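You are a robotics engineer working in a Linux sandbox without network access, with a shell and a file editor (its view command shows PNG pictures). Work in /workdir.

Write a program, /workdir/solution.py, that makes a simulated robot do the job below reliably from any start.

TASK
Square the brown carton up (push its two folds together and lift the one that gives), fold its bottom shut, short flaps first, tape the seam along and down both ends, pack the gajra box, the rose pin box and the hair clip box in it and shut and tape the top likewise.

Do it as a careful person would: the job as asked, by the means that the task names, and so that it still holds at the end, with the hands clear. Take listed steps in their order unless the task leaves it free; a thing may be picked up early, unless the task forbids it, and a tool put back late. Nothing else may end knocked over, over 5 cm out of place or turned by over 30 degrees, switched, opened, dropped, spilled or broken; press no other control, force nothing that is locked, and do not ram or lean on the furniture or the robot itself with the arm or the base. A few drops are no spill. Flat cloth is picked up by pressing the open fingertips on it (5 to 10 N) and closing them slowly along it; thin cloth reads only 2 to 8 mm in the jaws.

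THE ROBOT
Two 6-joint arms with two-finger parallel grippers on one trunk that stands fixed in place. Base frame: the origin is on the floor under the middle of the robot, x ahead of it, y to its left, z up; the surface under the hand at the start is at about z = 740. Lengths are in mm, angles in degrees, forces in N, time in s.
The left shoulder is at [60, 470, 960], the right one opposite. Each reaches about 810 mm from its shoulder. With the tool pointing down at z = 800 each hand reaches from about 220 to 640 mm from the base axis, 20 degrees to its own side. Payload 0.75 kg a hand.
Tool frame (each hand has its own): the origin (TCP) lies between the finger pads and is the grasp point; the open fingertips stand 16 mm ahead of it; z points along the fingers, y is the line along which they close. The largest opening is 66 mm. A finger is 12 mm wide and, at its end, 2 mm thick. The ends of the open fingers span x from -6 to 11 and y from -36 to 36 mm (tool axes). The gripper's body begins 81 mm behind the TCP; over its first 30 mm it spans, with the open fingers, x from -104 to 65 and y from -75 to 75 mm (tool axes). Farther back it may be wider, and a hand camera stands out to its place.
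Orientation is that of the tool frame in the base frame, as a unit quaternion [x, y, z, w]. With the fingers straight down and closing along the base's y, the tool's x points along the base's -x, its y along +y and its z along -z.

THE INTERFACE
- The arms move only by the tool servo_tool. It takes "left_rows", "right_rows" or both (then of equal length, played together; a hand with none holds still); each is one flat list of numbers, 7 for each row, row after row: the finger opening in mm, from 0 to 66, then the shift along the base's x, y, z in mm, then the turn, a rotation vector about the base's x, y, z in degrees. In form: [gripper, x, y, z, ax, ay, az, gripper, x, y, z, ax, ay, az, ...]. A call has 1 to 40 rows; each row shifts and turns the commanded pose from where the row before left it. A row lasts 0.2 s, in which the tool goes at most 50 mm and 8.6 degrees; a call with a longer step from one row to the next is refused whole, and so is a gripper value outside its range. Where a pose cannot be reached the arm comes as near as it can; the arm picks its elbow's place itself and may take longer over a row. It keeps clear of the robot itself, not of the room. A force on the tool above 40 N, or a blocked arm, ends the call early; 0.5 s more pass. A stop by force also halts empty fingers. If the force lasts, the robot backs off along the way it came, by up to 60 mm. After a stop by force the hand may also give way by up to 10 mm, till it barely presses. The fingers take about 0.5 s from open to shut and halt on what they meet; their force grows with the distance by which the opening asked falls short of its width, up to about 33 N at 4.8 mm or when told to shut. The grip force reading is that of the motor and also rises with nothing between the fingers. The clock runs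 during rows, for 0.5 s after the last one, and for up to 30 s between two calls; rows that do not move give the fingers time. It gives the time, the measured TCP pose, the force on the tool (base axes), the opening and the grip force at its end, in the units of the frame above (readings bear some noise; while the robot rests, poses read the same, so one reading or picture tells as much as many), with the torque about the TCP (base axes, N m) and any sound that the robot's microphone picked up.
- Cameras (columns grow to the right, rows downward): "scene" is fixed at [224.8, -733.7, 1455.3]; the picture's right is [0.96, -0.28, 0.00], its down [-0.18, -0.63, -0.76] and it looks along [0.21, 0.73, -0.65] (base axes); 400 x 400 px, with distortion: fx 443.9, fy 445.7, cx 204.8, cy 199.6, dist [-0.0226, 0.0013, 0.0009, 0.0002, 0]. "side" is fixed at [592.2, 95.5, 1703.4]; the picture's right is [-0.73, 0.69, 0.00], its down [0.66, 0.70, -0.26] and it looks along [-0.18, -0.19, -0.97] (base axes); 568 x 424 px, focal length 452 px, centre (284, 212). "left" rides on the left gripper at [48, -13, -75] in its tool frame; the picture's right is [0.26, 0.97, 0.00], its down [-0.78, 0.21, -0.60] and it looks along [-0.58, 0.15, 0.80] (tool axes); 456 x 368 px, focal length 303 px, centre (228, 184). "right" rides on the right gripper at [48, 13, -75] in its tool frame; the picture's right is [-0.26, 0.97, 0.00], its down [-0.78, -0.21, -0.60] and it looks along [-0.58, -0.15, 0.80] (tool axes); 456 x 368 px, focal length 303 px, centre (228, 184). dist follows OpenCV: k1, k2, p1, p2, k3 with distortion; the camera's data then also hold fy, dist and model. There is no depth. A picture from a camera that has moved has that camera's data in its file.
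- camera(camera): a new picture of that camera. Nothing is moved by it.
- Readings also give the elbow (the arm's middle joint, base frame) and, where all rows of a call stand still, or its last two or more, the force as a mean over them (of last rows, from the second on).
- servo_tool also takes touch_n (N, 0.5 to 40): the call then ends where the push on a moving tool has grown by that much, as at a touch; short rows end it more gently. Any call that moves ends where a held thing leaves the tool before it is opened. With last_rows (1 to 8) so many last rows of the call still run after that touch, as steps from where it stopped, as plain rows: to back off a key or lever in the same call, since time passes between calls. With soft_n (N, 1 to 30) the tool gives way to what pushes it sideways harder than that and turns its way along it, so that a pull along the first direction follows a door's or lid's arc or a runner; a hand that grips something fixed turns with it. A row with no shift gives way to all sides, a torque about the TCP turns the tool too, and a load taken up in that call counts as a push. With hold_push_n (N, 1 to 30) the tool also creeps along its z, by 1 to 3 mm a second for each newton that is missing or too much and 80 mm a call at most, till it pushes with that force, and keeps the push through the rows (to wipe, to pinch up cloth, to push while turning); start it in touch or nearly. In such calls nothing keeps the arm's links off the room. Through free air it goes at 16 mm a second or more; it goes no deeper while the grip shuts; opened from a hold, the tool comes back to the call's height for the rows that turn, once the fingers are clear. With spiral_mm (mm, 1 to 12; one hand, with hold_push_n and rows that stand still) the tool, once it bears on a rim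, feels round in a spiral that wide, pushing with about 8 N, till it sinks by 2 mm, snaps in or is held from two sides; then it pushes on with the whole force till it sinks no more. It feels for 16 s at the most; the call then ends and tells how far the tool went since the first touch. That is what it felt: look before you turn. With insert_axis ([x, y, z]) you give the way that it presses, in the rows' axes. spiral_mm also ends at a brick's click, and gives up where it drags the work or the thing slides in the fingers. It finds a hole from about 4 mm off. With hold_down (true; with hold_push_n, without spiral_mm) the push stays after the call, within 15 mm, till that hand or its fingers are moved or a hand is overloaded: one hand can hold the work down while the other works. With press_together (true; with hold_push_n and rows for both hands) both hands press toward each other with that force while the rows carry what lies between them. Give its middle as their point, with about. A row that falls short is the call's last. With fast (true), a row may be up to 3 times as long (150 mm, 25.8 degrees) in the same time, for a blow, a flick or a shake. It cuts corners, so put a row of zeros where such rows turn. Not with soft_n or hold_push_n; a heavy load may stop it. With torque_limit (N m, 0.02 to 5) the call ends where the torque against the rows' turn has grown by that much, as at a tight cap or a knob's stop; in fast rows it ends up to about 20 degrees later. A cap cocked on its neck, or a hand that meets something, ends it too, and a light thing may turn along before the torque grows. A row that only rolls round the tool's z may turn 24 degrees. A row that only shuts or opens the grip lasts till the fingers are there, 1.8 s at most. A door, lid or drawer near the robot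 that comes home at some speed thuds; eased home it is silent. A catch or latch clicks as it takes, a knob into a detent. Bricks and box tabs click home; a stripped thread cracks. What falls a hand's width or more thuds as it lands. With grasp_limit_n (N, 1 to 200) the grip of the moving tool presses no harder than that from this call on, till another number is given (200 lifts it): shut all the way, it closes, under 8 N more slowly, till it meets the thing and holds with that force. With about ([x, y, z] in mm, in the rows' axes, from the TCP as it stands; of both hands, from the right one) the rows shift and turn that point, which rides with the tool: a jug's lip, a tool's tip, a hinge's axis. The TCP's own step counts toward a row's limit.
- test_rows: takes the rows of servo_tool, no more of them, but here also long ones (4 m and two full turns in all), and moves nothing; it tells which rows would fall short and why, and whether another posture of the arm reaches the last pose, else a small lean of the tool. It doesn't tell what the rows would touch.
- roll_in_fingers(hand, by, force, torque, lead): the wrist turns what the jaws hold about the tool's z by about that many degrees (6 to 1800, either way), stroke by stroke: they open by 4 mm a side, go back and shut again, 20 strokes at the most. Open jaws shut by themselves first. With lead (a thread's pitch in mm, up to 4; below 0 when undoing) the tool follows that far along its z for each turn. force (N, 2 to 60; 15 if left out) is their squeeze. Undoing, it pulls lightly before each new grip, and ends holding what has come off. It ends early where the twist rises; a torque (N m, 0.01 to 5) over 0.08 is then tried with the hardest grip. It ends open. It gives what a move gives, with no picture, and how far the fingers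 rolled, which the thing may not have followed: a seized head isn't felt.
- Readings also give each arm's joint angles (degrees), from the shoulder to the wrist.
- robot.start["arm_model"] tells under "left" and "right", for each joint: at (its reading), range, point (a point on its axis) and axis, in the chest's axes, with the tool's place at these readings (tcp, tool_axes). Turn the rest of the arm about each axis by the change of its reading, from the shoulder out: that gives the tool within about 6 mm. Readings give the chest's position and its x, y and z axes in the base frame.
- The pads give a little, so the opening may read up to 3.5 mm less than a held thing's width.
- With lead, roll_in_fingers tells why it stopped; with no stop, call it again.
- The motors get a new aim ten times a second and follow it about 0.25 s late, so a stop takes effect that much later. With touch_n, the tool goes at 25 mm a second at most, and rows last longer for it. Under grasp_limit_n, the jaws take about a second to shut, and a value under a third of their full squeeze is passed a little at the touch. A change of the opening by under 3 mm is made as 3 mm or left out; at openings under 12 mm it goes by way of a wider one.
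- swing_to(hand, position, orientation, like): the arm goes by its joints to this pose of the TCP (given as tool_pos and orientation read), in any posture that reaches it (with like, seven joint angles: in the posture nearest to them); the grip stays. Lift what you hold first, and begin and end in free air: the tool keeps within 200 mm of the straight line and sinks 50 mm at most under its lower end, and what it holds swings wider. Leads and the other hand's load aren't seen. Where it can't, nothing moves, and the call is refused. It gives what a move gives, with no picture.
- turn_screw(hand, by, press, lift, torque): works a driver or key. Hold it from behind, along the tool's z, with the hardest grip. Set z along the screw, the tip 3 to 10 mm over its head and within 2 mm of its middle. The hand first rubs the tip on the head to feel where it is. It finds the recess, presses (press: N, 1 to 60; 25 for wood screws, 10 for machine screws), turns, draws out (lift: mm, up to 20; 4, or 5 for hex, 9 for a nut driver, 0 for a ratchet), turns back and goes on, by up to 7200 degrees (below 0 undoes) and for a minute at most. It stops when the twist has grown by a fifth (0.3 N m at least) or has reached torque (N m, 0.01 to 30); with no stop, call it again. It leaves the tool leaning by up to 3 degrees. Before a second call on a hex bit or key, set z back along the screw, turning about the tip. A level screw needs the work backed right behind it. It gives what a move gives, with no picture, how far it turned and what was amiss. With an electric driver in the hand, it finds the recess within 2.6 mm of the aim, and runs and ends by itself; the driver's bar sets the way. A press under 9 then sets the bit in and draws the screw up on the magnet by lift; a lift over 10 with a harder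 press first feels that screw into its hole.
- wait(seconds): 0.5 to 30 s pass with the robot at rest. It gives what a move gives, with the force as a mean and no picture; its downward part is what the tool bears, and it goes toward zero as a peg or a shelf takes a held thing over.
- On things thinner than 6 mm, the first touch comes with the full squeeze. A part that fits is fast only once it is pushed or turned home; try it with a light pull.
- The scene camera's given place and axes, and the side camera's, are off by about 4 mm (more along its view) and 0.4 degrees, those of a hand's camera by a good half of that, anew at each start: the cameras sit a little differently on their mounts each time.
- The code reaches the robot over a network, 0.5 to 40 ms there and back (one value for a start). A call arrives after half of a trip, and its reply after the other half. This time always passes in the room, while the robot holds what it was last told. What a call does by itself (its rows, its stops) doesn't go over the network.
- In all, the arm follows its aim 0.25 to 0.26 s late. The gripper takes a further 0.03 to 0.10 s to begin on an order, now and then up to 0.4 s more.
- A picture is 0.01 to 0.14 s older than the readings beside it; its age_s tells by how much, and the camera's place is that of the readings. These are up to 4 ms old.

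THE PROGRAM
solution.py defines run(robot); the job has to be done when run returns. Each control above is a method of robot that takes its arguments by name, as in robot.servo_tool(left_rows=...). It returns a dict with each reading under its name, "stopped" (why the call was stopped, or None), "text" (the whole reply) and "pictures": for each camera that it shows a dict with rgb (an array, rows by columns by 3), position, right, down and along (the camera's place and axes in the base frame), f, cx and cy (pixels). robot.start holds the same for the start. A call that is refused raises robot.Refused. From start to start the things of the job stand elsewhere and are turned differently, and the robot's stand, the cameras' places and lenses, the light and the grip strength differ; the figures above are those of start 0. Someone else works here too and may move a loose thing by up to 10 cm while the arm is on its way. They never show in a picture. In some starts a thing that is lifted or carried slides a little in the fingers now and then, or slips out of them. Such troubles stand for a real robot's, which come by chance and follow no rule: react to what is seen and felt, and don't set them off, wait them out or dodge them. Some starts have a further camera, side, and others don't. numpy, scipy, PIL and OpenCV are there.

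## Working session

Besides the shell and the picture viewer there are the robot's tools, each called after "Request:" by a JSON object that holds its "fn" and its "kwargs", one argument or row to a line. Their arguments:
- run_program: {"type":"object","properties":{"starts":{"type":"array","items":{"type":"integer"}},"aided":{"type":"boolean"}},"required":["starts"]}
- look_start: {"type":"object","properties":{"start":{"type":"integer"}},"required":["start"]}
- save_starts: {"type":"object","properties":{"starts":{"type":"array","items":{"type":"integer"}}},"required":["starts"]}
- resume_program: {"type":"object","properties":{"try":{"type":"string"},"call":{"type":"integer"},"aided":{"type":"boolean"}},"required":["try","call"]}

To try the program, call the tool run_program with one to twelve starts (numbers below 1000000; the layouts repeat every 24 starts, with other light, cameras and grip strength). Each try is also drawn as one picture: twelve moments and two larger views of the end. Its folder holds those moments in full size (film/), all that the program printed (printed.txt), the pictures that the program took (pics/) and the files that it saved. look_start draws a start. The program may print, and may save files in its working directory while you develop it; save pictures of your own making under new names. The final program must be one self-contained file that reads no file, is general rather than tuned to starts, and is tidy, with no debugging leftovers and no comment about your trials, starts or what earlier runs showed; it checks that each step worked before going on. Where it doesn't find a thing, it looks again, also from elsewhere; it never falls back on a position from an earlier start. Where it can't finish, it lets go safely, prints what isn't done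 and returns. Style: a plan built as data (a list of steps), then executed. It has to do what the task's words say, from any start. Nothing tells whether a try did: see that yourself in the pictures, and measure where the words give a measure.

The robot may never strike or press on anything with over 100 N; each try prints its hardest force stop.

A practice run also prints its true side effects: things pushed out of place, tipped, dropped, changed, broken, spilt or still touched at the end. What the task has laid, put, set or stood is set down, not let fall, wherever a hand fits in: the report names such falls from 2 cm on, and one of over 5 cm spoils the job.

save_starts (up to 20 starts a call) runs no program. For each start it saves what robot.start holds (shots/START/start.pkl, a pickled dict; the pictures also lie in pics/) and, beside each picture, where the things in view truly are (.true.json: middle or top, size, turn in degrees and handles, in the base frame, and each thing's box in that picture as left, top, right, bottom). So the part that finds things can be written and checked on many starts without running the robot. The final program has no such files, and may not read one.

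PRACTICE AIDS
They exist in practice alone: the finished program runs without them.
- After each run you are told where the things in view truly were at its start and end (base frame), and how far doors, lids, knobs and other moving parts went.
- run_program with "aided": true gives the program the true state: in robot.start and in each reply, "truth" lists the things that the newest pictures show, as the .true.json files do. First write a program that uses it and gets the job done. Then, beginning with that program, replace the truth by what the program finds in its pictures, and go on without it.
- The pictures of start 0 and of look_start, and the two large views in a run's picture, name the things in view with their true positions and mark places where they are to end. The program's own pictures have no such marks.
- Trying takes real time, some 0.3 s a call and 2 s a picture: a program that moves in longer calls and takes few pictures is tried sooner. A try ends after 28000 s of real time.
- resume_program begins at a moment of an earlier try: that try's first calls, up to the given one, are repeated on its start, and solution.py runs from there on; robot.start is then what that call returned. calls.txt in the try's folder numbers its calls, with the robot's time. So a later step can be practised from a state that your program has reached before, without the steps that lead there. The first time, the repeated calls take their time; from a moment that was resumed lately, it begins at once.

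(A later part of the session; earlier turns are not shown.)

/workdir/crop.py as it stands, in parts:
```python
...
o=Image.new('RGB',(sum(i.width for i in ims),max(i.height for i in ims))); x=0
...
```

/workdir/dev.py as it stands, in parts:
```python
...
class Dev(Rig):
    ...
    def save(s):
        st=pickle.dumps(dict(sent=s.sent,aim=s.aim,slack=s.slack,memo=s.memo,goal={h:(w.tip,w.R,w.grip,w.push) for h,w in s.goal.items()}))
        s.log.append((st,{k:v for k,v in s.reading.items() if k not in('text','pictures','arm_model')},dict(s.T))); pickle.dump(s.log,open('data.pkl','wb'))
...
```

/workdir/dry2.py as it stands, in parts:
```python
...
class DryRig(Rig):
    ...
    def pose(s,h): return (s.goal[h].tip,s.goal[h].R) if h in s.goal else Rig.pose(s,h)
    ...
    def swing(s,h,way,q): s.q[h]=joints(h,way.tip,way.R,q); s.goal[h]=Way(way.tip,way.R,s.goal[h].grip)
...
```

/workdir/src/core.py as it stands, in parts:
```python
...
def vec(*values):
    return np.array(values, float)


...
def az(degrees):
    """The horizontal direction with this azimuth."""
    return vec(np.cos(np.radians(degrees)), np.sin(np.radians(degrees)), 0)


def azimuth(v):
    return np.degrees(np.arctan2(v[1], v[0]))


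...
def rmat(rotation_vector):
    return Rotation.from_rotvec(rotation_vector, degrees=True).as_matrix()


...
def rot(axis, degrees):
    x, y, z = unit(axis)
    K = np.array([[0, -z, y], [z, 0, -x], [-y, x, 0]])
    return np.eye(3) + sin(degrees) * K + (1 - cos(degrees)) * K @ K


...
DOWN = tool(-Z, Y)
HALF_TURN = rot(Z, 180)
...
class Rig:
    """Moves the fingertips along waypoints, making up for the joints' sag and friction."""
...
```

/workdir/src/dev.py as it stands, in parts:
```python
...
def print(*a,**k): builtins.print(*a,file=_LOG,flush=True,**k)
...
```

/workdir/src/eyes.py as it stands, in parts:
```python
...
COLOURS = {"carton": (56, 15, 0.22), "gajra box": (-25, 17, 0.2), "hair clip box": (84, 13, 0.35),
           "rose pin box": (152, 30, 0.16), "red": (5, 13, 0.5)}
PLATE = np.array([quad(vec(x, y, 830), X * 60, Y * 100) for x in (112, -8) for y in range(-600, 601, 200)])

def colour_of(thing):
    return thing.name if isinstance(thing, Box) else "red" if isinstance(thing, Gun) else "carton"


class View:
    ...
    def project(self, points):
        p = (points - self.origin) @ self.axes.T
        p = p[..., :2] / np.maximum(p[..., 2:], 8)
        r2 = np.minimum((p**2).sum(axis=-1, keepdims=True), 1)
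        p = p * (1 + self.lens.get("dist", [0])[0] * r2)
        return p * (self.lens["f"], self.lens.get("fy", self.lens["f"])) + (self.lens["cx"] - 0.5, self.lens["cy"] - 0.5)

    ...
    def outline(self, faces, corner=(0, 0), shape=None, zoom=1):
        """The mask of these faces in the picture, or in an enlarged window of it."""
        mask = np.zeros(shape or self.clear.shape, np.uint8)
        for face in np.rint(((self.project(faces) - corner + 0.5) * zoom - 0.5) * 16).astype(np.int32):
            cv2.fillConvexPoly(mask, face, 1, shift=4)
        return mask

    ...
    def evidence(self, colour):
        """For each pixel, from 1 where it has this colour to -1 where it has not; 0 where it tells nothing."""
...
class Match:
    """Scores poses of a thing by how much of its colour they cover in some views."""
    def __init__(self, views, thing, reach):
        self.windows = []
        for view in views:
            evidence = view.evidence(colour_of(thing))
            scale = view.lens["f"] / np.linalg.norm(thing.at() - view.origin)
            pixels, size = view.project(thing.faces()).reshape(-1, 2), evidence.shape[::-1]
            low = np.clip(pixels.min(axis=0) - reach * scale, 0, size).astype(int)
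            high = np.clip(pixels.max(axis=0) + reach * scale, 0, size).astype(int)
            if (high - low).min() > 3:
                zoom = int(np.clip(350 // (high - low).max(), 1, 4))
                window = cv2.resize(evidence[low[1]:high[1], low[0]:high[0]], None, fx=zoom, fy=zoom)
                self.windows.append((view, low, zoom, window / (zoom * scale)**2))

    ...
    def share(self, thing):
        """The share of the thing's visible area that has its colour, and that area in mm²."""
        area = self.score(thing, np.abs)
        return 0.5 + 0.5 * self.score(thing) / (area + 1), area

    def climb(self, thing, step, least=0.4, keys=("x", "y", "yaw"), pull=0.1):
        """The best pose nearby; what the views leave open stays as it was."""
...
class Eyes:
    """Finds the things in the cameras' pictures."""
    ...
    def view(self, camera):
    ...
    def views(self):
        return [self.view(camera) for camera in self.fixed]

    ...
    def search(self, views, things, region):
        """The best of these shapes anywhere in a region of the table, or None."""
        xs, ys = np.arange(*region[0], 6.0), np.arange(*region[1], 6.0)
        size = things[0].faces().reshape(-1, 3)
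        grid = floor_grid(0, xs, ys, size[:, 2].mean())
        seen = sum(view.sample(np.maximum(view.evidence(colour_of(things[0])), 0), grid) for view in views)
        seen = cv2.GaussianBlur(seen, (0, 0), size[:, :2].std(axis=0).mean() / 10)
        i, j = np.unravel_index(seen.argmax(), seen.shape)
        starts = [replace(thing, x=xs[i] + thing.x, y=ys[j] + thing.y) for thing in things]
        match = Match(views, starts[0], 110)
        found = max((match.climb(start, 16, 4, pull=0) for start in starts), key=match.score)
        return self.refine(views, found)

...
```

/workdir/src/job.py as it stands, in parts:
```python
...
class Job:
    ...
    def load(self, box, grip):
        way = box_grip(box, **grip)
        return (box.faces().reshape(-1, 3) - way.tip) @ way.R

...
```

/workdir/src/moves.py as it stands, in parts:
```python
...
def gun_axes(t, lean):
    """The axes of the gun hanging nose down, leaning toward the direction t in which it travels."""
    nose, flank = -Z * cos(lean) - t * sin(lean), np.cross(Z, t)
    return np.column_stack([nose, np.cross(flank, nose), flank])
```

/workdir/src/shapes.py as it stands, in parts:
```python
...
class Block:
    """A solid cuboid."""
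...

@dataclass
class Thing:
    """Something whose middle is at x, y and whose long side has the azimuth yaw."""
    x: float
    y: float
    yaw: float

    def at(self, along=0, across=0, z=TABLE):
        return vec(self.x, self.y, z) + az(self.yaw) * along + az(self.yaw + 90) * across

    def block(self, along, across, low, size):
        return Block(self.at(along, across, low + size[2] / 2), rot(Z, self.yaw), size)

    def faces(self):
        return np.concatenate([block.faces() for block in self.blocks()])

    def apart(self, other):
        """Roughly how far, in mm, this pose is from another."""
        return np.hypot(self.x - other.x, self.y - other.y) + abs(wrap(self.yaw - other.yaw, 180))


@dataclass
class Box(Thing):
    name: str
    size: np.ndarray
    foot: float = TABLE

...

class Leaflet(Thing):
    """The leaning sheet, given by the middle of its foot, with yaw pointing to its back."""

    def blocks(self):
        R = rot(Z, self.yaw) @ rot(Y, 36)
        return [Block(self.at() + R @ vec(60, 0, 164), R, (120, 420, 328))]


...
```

View /workdir/v/a.png

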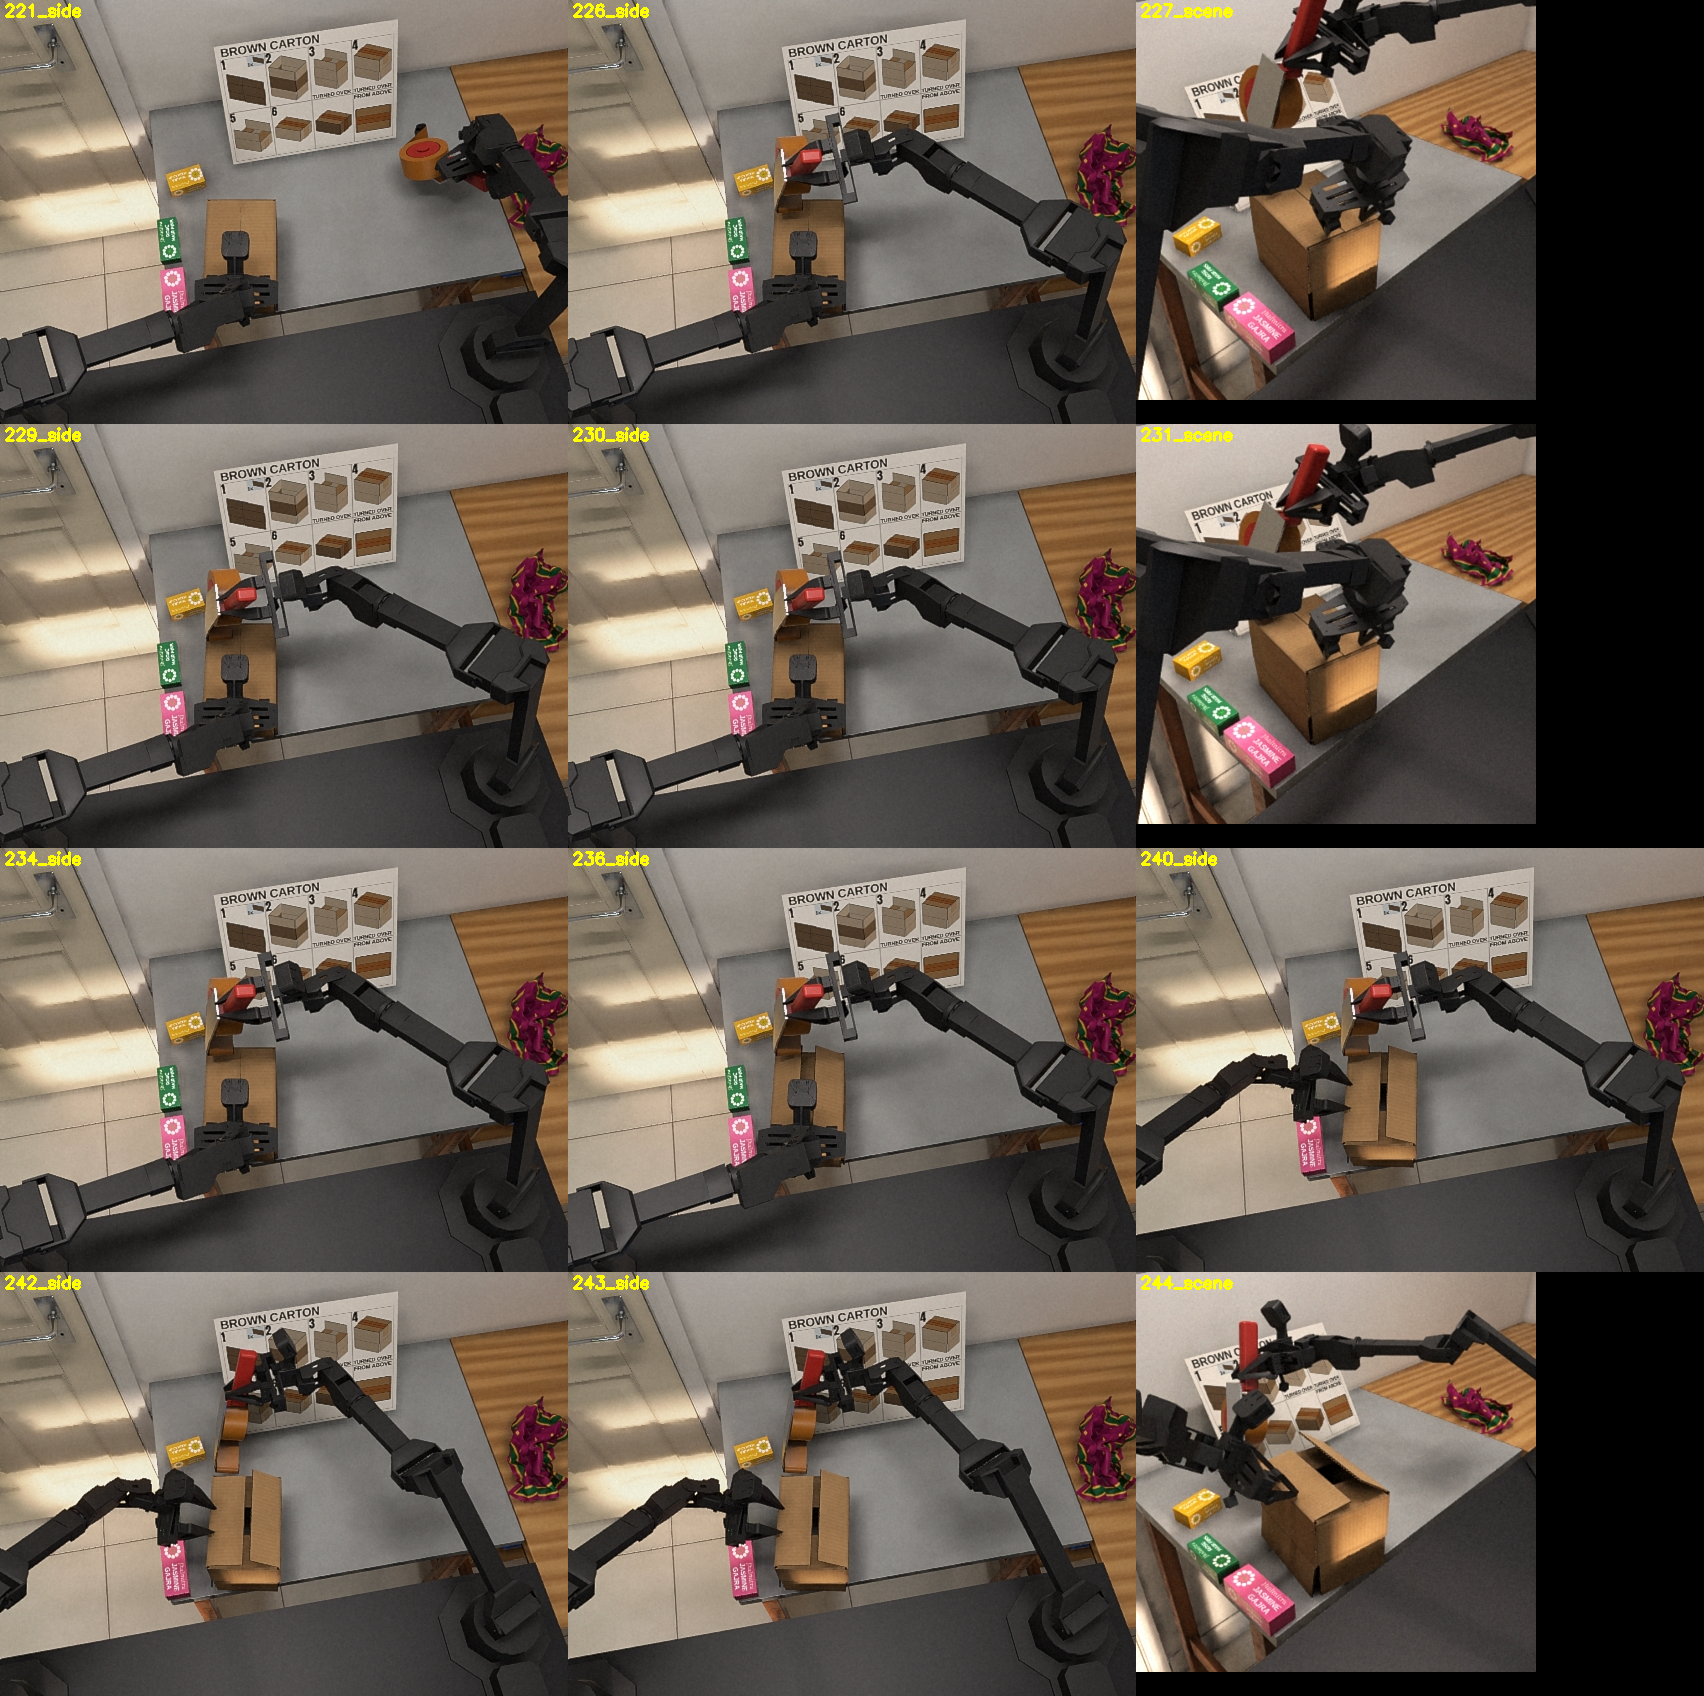

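```bash
cd /workdir; cat t4.py | head -40; cat crop.py; python3 - <<'E'
import pickle
S,SH=pickle.load(open('runs/074_start1/data.pkl','rb'))
print([(n,c) for n,c,_,_ in SH][:12]); print(SH[6][3]['red tape gun'])
E
./crop.py 2>/dev/null; ls runs/05[6-9]*/pics runs/060*/pics | head -120 | tr '\n' ' '
```

```text
exec(open('t3.py').read().split('for d in sorted')[0])
O={}
for d in sorted(glob.glob('shots/*'),key=lambda d:(int(d[6:])%24,int(d[6:]))):
    s=int(d[6:]); T=lay.layout(s); eyes=Eyes(Rig(R(d))); V=eyes.views(); l=eyes.find_leaflet(V)
    ym=max(T[n]['centre'][1] for n in BOXES)
    left=eyes.find_edge(V,90,np.arange(ym+20,340,2.),np.arange(-760,-320,5.)); front=-eyes.find_edge(V,180,np.arange(-350,-170,2.),np.arange(-left+20,-left+760,5.))
    O.setdefault(s%24,[]).append('F%.0f L%.0f leaf %.0f,%.0f'%(front,left,l.x,l.y))
for k,v in O.items(): print(k,' | '.join(v))
#!/usr/bin/env python3
"""crop.py scale  file:x0,y0,x1,y1 ... -> v/b.png (files relative to newest run's pics)"""
import sys,glob,os; from PIL import Image
d=sorted(glob.glob('runs/*'))[-1]+'/pics/'; k=float(sys.argv[1]); ims=[]
for a in sys.argv[2:]:
    f,b=a.split(':'); f=f if os.path.exists(f) else glob.glob(d+f+'*.png')[0]; im=Image.open(f).convert('RGB').crop(tuple(map(int,b.split(',')))); ims.append(im.resize((int(im.width*k),int(im.height*k)),Image.LANCZOS))
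o=Image.new('RGB',(sum(i.width for i in ims),max(i.height for i in ims))); x=0
for i in ims: o.paste(i,(x,0)); x+=i.width
o.save('v/b.png')
[(171, 'side'), (172, 'scene'), (175, 'side'), (177, 'side'), (179, 'side'), (183, 'side'), (184, 'scene'), (186, 'side'), (187, 'side'), (188, 'scene'), (191, 'side'), (193, 'side')]
{'name': 'red tape gun', 'centre': [433.0, -11.0, 1102.0], 'size': [307.0, 125.0, 58.0], 'yaw': 31.0, 'tilt': 101, 'foot_top_z': [935.0, 1270.0], 'handles': [[387.0, -28.0, 1184.0]]}
runs/056_start12/pics: 260_side.json 260_side.png 264_side.json 264_side.png 267_side.json 267_side.png 269_right.json 269_right.png 271_scene.json 271_scene.png 273_scene.json 273_scene.png 275_scene.json 275_scene.png 277_side.json 277_side.png 278_scene.json 278_scene.png 281_side.json 281_side.png 282_scene.json 282_scene.png 284_side.json 284_side.png 286_side.json 286_side.png 288_side.json 288_side.png 290_side.json 290_side.png 291_scene.json 291_scene.png  runs/057_start12/pics: 261_side.json 261_side.png 265_side.json 265_side.png 267_side.json 267_side.png 269_side.json 269_side.png 271_side.json 271_side.png 273_side.json 273_side.png 276_side.json 276_side.png 278_side.json 278_side.png 280_side.json 280_side.png 282_side.json 282_side.png 284_side.json 284_side.png 286_side.json 286_side.png 289_side.json 289_side.png 291_side.json 291_side.png 292_scene.json 292_scene.png  runs/058_start12/pics: 294_side.json 294_side.png 295_scene.json 295_scene.png 297_left.json 297_left.png 301_left.json 301_left.png  runs/059_start12/pics: 261_side.json 261_side.png 265_side.json 265_side.png 267_side.json 267_side.png 269_side.json 269_side.png 271_side.json 271_side.png 273_side.json 273_side.png 275_side.json 275_side.png 277_side.json 277_side.png 279_side.json 279_side.png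 281_side.json 281_side.png 284_side.json 284_side.png 286_side.json 286_side.png 288_side.json 288_side.png 290_side.json 290_side.png 292_side.json 292_side.png 294_side.json 294_side.png 296_side.json 296_side.png 299_side.json 299_side.png 301_side.json 301_side.png 302_scene.json 302_scene.png 305_side.json 305_side.png 307_left.json 
```

```bash
cd /workdir; ./crop.py 4 231:0,0,220,220 244:30,0,250,220 > /dev/null; cp v/b.png v/c.png; ./crop.py 4 242:150,40,370,260 261:60,20,280,240; python3 -c "
from PIL import Image
a=Image.open('v/c.png');b=Image.open('v/b.png');o=Image.new('RGB',(a.width,a.height+b.height));o.paste(a,(0,0));o.paste(b,(0,a.height));o.save('v/b.png')"; head -12 t3.py
```

```text
import pickle,glob,sys,time,lay
for f in('head','core','shapes','eyes'): exec(open(f'src/{f}.py').read())
np.set_printoptions(precision=0,suppress=True,linewidth=200)
class R:
    def __init__(s,d): s.start=pickle.load(open(d+'/start.pkl','rb'))
    def camera(s,camera): return s.start
def flat_truth(T):
    t=T['brown carton left wall']; v=-np.array(t['axis']); u=np.cross(Z,v); c=np.array(t['pivot'])-u*30; return Carton(c[0],c[1],azimuth(-u))
E={}; ims=[]
def err(k,a,b,per=180):
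    if a is None: return ' None      '
    e=vec(a.x-b.x,a.y-b.y,wrap(a.yaw-b.yaw,per)); E.setdefault(k,[]).append(e); return '%3.0f%4.0f%4.0f'%tuple(e)
```

View /workdir/v/b.png

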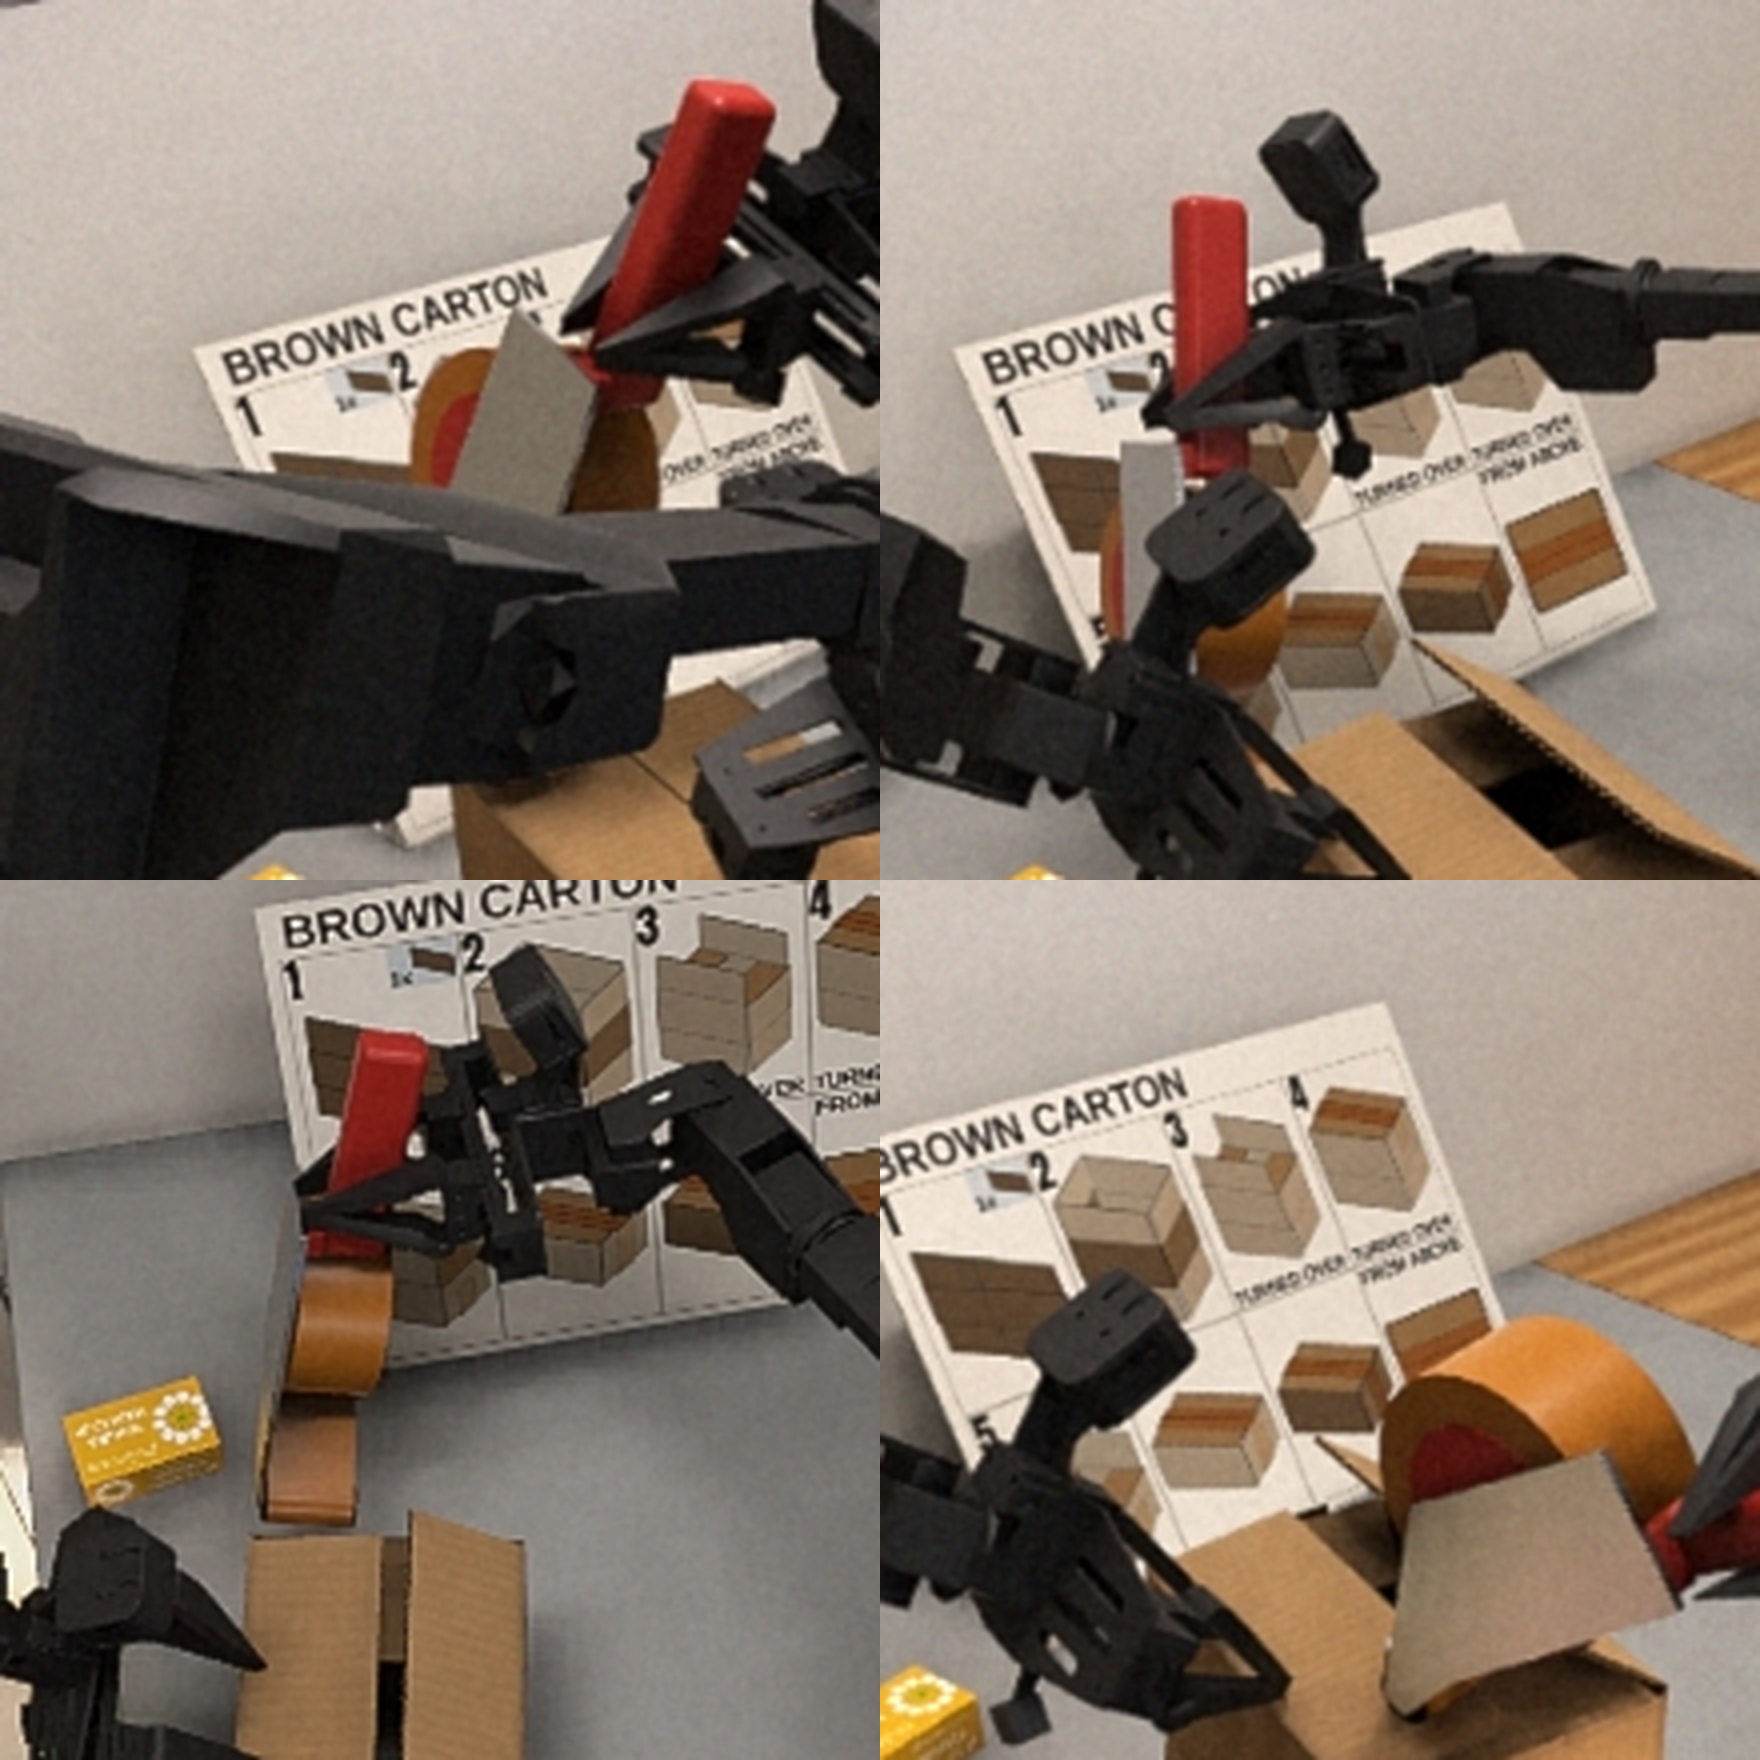

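```bash
cd /workdir; python3 - <<'E'
s=open('src/shapes.py').read()
s=s.replace('''class Leaflet(Thing):''','''@dataclass
class HeldGun(Thing):
    """The gun hanging nose down from fingertips at x, y, z. It travels toward yaw, its handle leans that way, and
    its nose swings to the left of that by swing."""
    z: float
    lean: float
    swing: float
    ROLLER = vec(188, -32.5, 26)

    def axes(self):
        return gun_axes(az(self.yaw), self.lean) @ rot(Y, -self.swing)

    def roller(self):
        return vec(self.x, self.y, self.z) + self.axes() @ self.ROLLER

    def faces(self):
        """Its coloured parts: the handle, the roll and the tape's end."""
        rim = np.array([vec(-106.5, 59, 0) + az(a) * 54 for a in range(0, 390, 30)])
        band = [[a + Z * 25, b + Z * 25, b - Z * 25, a - Z * 25] for a, b in zip(rim, rim[1:])]
        caps = [[rim[:12].mean(axis=0) + Z * z, *rim[i:i + 3] + Z * z] for i in range(0, 12, 2) for z in (25, -25)]
        handle = Block((-228, 32.5, 0), np.eye(3), (132, 22, 40)).faces()
        end = Block((-26, 2, 0), rot(Z, -12), (72, 10, 48)).faces()
        return self.roller() + np.concatenate([handle, band, caps, end]) @ self.axes().T


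class Leaflet(Thing):''')
open('src/shapes.py','w').write(s)
s=open('src/eyes.py').read()
s=s.replace('''"red": (5, 13, 0.5)}''','''"red": (5, 13, 0.5), "tape": (56, 16, 0.5)}''')
s=s.replace('''def colour_of(thing):
    return thing.name if isinstance(thing, Box) else "red" if isinstance(thing, Gun) else "carton"
''','''def colours_of(thing):
    return {Gun: ["red"], HeldGun: ["red", "tape"], Carton: ["carton"]}.get(type(thing)) or [thing.name]
''')
s=s.replace("evidence = view.evidence(colour_of(thing))","evidence = np.max([view.evidence(colour) for colour in colours_of(thing)], axis=0)")
s=s.replace("view.evidence(colour_of(things[0]))","view.evidence(colours_of(things[0])[0])")
open('src/eyes.py','w').write(s)
E
cat > t6.py <<'E'
import pickle,glob,sys,time,json
from PIL import Image
from scipy.optimize import least_squares
for f in('head','core','shapes','eyes','moves'): exec(open(f'src/{f}.py').read())
np.set_printoptions(precision=0,suppress=True,linewidth=200)
def shots(run):
    d=glob.glob(f'runs/{run:03d}_*')[0]; S=pickle.load(open(d+'/data.pkl','rb'))[1]
    P=sorted(f for f in glob.glob(d+'/pics/*.png') if '/000_' not in f)
    if len(P)!=len(S): print('mismatch',len(P),len(S))
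    for f,(n,cam,rd,T) in zip(P[-len(S):],S):
        p=json.load(open(f[:-3]+'json')); p['rgb']=np.array(Image.open(f).convert('RGB')); yield n,cam,rd,T,p
class Fake:
    def __init__(s,rd,pics): s.start=dict(rd,pictures=pics)
    def camera(s,camera): return s.start
def truegun(T,R):
    g=T['red tape gun']; cc=vec(*g['centre']); d=cc-vec(*g['handles'][0]); G0=R@HALF_TURN@DOWN
    G=rmat(least_squares(lambda w:np.r_[rmat(w)@G0@vec(93.7,17.8,0)-d,(np.degrees(np.arccos((rmat(w)@G0)[2,2]))-g['tilt'])*1.5,.3*w@G0[:,0]],vec(0,0,0)).x)@G0
    return cc+G@vec(141.5,-50.5,0),G
def held_from(tip,G):
    yaw=azimuth(np.cross(G[:,2],Z)); t=az(yaw); B=gun_axes(t,0).T@G
    return HeldGun(tip[0],tip[1],yaw,tip[2],np.degrees(np.arctan2(-G[:,0]@t,-G[2,0])),np.degrees(np.arcsin(G[:,0]@np.cross(Z,t))))
if __name__=='__main__':
  SH=list(shots(int(sys.argv[1]))); print(SH[0][4].keys()); ims=[]; white={}
  for a,b in zip(SH,SH[1:]):
    if (a[1],b[1])!=('side','scene'): continue
    eyes=Eyes(Rig(Fake(a[2],{'side':a[4],'scene':b[4]}))); eyes.white=white; V=eyes.views()
    if a[3]['red tape gun']['tilt']<45: continue
    tip,R=eyes.rig.pose('right'); r,G=truegun(b[3],R); guess=held_from(tip,R@HALF_TURN@DOWN); t=az(guess.yaw); A=np.array([t,np.cross(Z,t),Z])
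    out=f'{a[0]} tip in gun {G.T@(r-tip)} guess {A@(guess.roller()-r)}'
    for W in(V[:1],V[1:],V):
        m=Match(W,guess,80); f=m.climb(guess,8,keys=('swing','lean'),pull=2); f=m.climb(f,4,keys=('x','y','z','yaw','lean','swing'),pull=4); out+=f' | {A@(f.roller()-r)} sw {f.swing-held_from(tip,G).swing:.0f} {m.share(f)[0]:.2f}'
    print(out)
    for v,p in zip(V,(a[4],b[4])):
        im=p['rgb'].copy(); k=v.outline(f.faces()); im[(k-cv2.erode(k,np.ones((3,3))))>0]=(0,255,0); im[v.clear<.5]//=2; c=np.clip(v.project(f.faces().mean(axis=(0,1))).astype(int)-110,0,180); ims.append(cv2.resize(im[c[1]:c[1]+220,c[0]:c[0]+220],None,fx=1.6,fy=1.6))
  ims+=[ims[0]*0]*(-len(ims)%4); Image.fromarray(np.vstack([np.hstack(ims[i:i+4]) for i in range(0,len(ims),4)])).save('v/a.png')
E
python3 t6.py 74
```

```text
dict_keys(['position', 'right', 'down', 'along', 'f', 'cx', 'cy', 'age_s', 'rgb'])
183 tip in gun [195. -45.  29.] guess [ 4. 49. 13.] | [-22.  21.  11.] sw 5 0.43 | [45. 18.  5.] sw 5 0.40 | [30. -4.  3.] sw -3 0.48
187 tip in gun [193. -45.  30.] guess [ 4. 50. 10.] | [19.  9.  2.] sw 2 0.67 | [-21.  44.  11.] sw 12 0.02 | [17.  8.  3.] sw 1 0.66
199 tip in gun [203. -45.  32.] guess [ 1. 47. 21.] | [-77.  22.  -9.] sw 6 0.70 | [ 18. -52.  42.] sw -15 0.59 | [-63.  18. -16.] sw 6 0.63
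203 tip in gun [200. -46.  31.] guess [ 8. 49. 22.] | [-72.  25.  -7.] sw 7 0.67 | [  8. -19.  16.] sw -9 0.67 | [-75.  24. -17.] sw 7 0.70
207 tip in gun [200. -45.  30.] guess [13. 30. 24.] | [-59.  18.   4.] sw 6 0.74 | [ -5. -31.   7.] sw -8 0.68 | [-61.  14.  -4.] sw 3 0.73
211 tip in gun [195. -46.  28.] guess [12. 27. 13.] | [-24.  10.  12.] sw 1 0.39 | [-17. -10.  10.] sw -3 0.37 | [-27.   2.   7.] sw 0 0.37
216 tip in gun [192. -38.  29.] guess [21. 15. -9.] | [ 14. -21.  -9.] sw -9 0.88 | [44. 93. 18.] sw 29 0.53 | [ -9. -16.  11.] sw -8 0.58
220 tip in gun [192. -34.  31.] guess [ 17.  15. -18.] | [ 2. -6.  6.] sw -5 0.91 | [29. 70. -0.] sw 15 0.53 | [-1. -6.  7.] sw -5 0.65
224 tip in gun [194. -34.  31.] guess [ 25.   8. -40.] | [ 4. -4.  4.] sw -2 0.95 | [ 40.  34. -54.] sw 9 0.55 | [ 3. -4.  4.] sw -1 0.71
```

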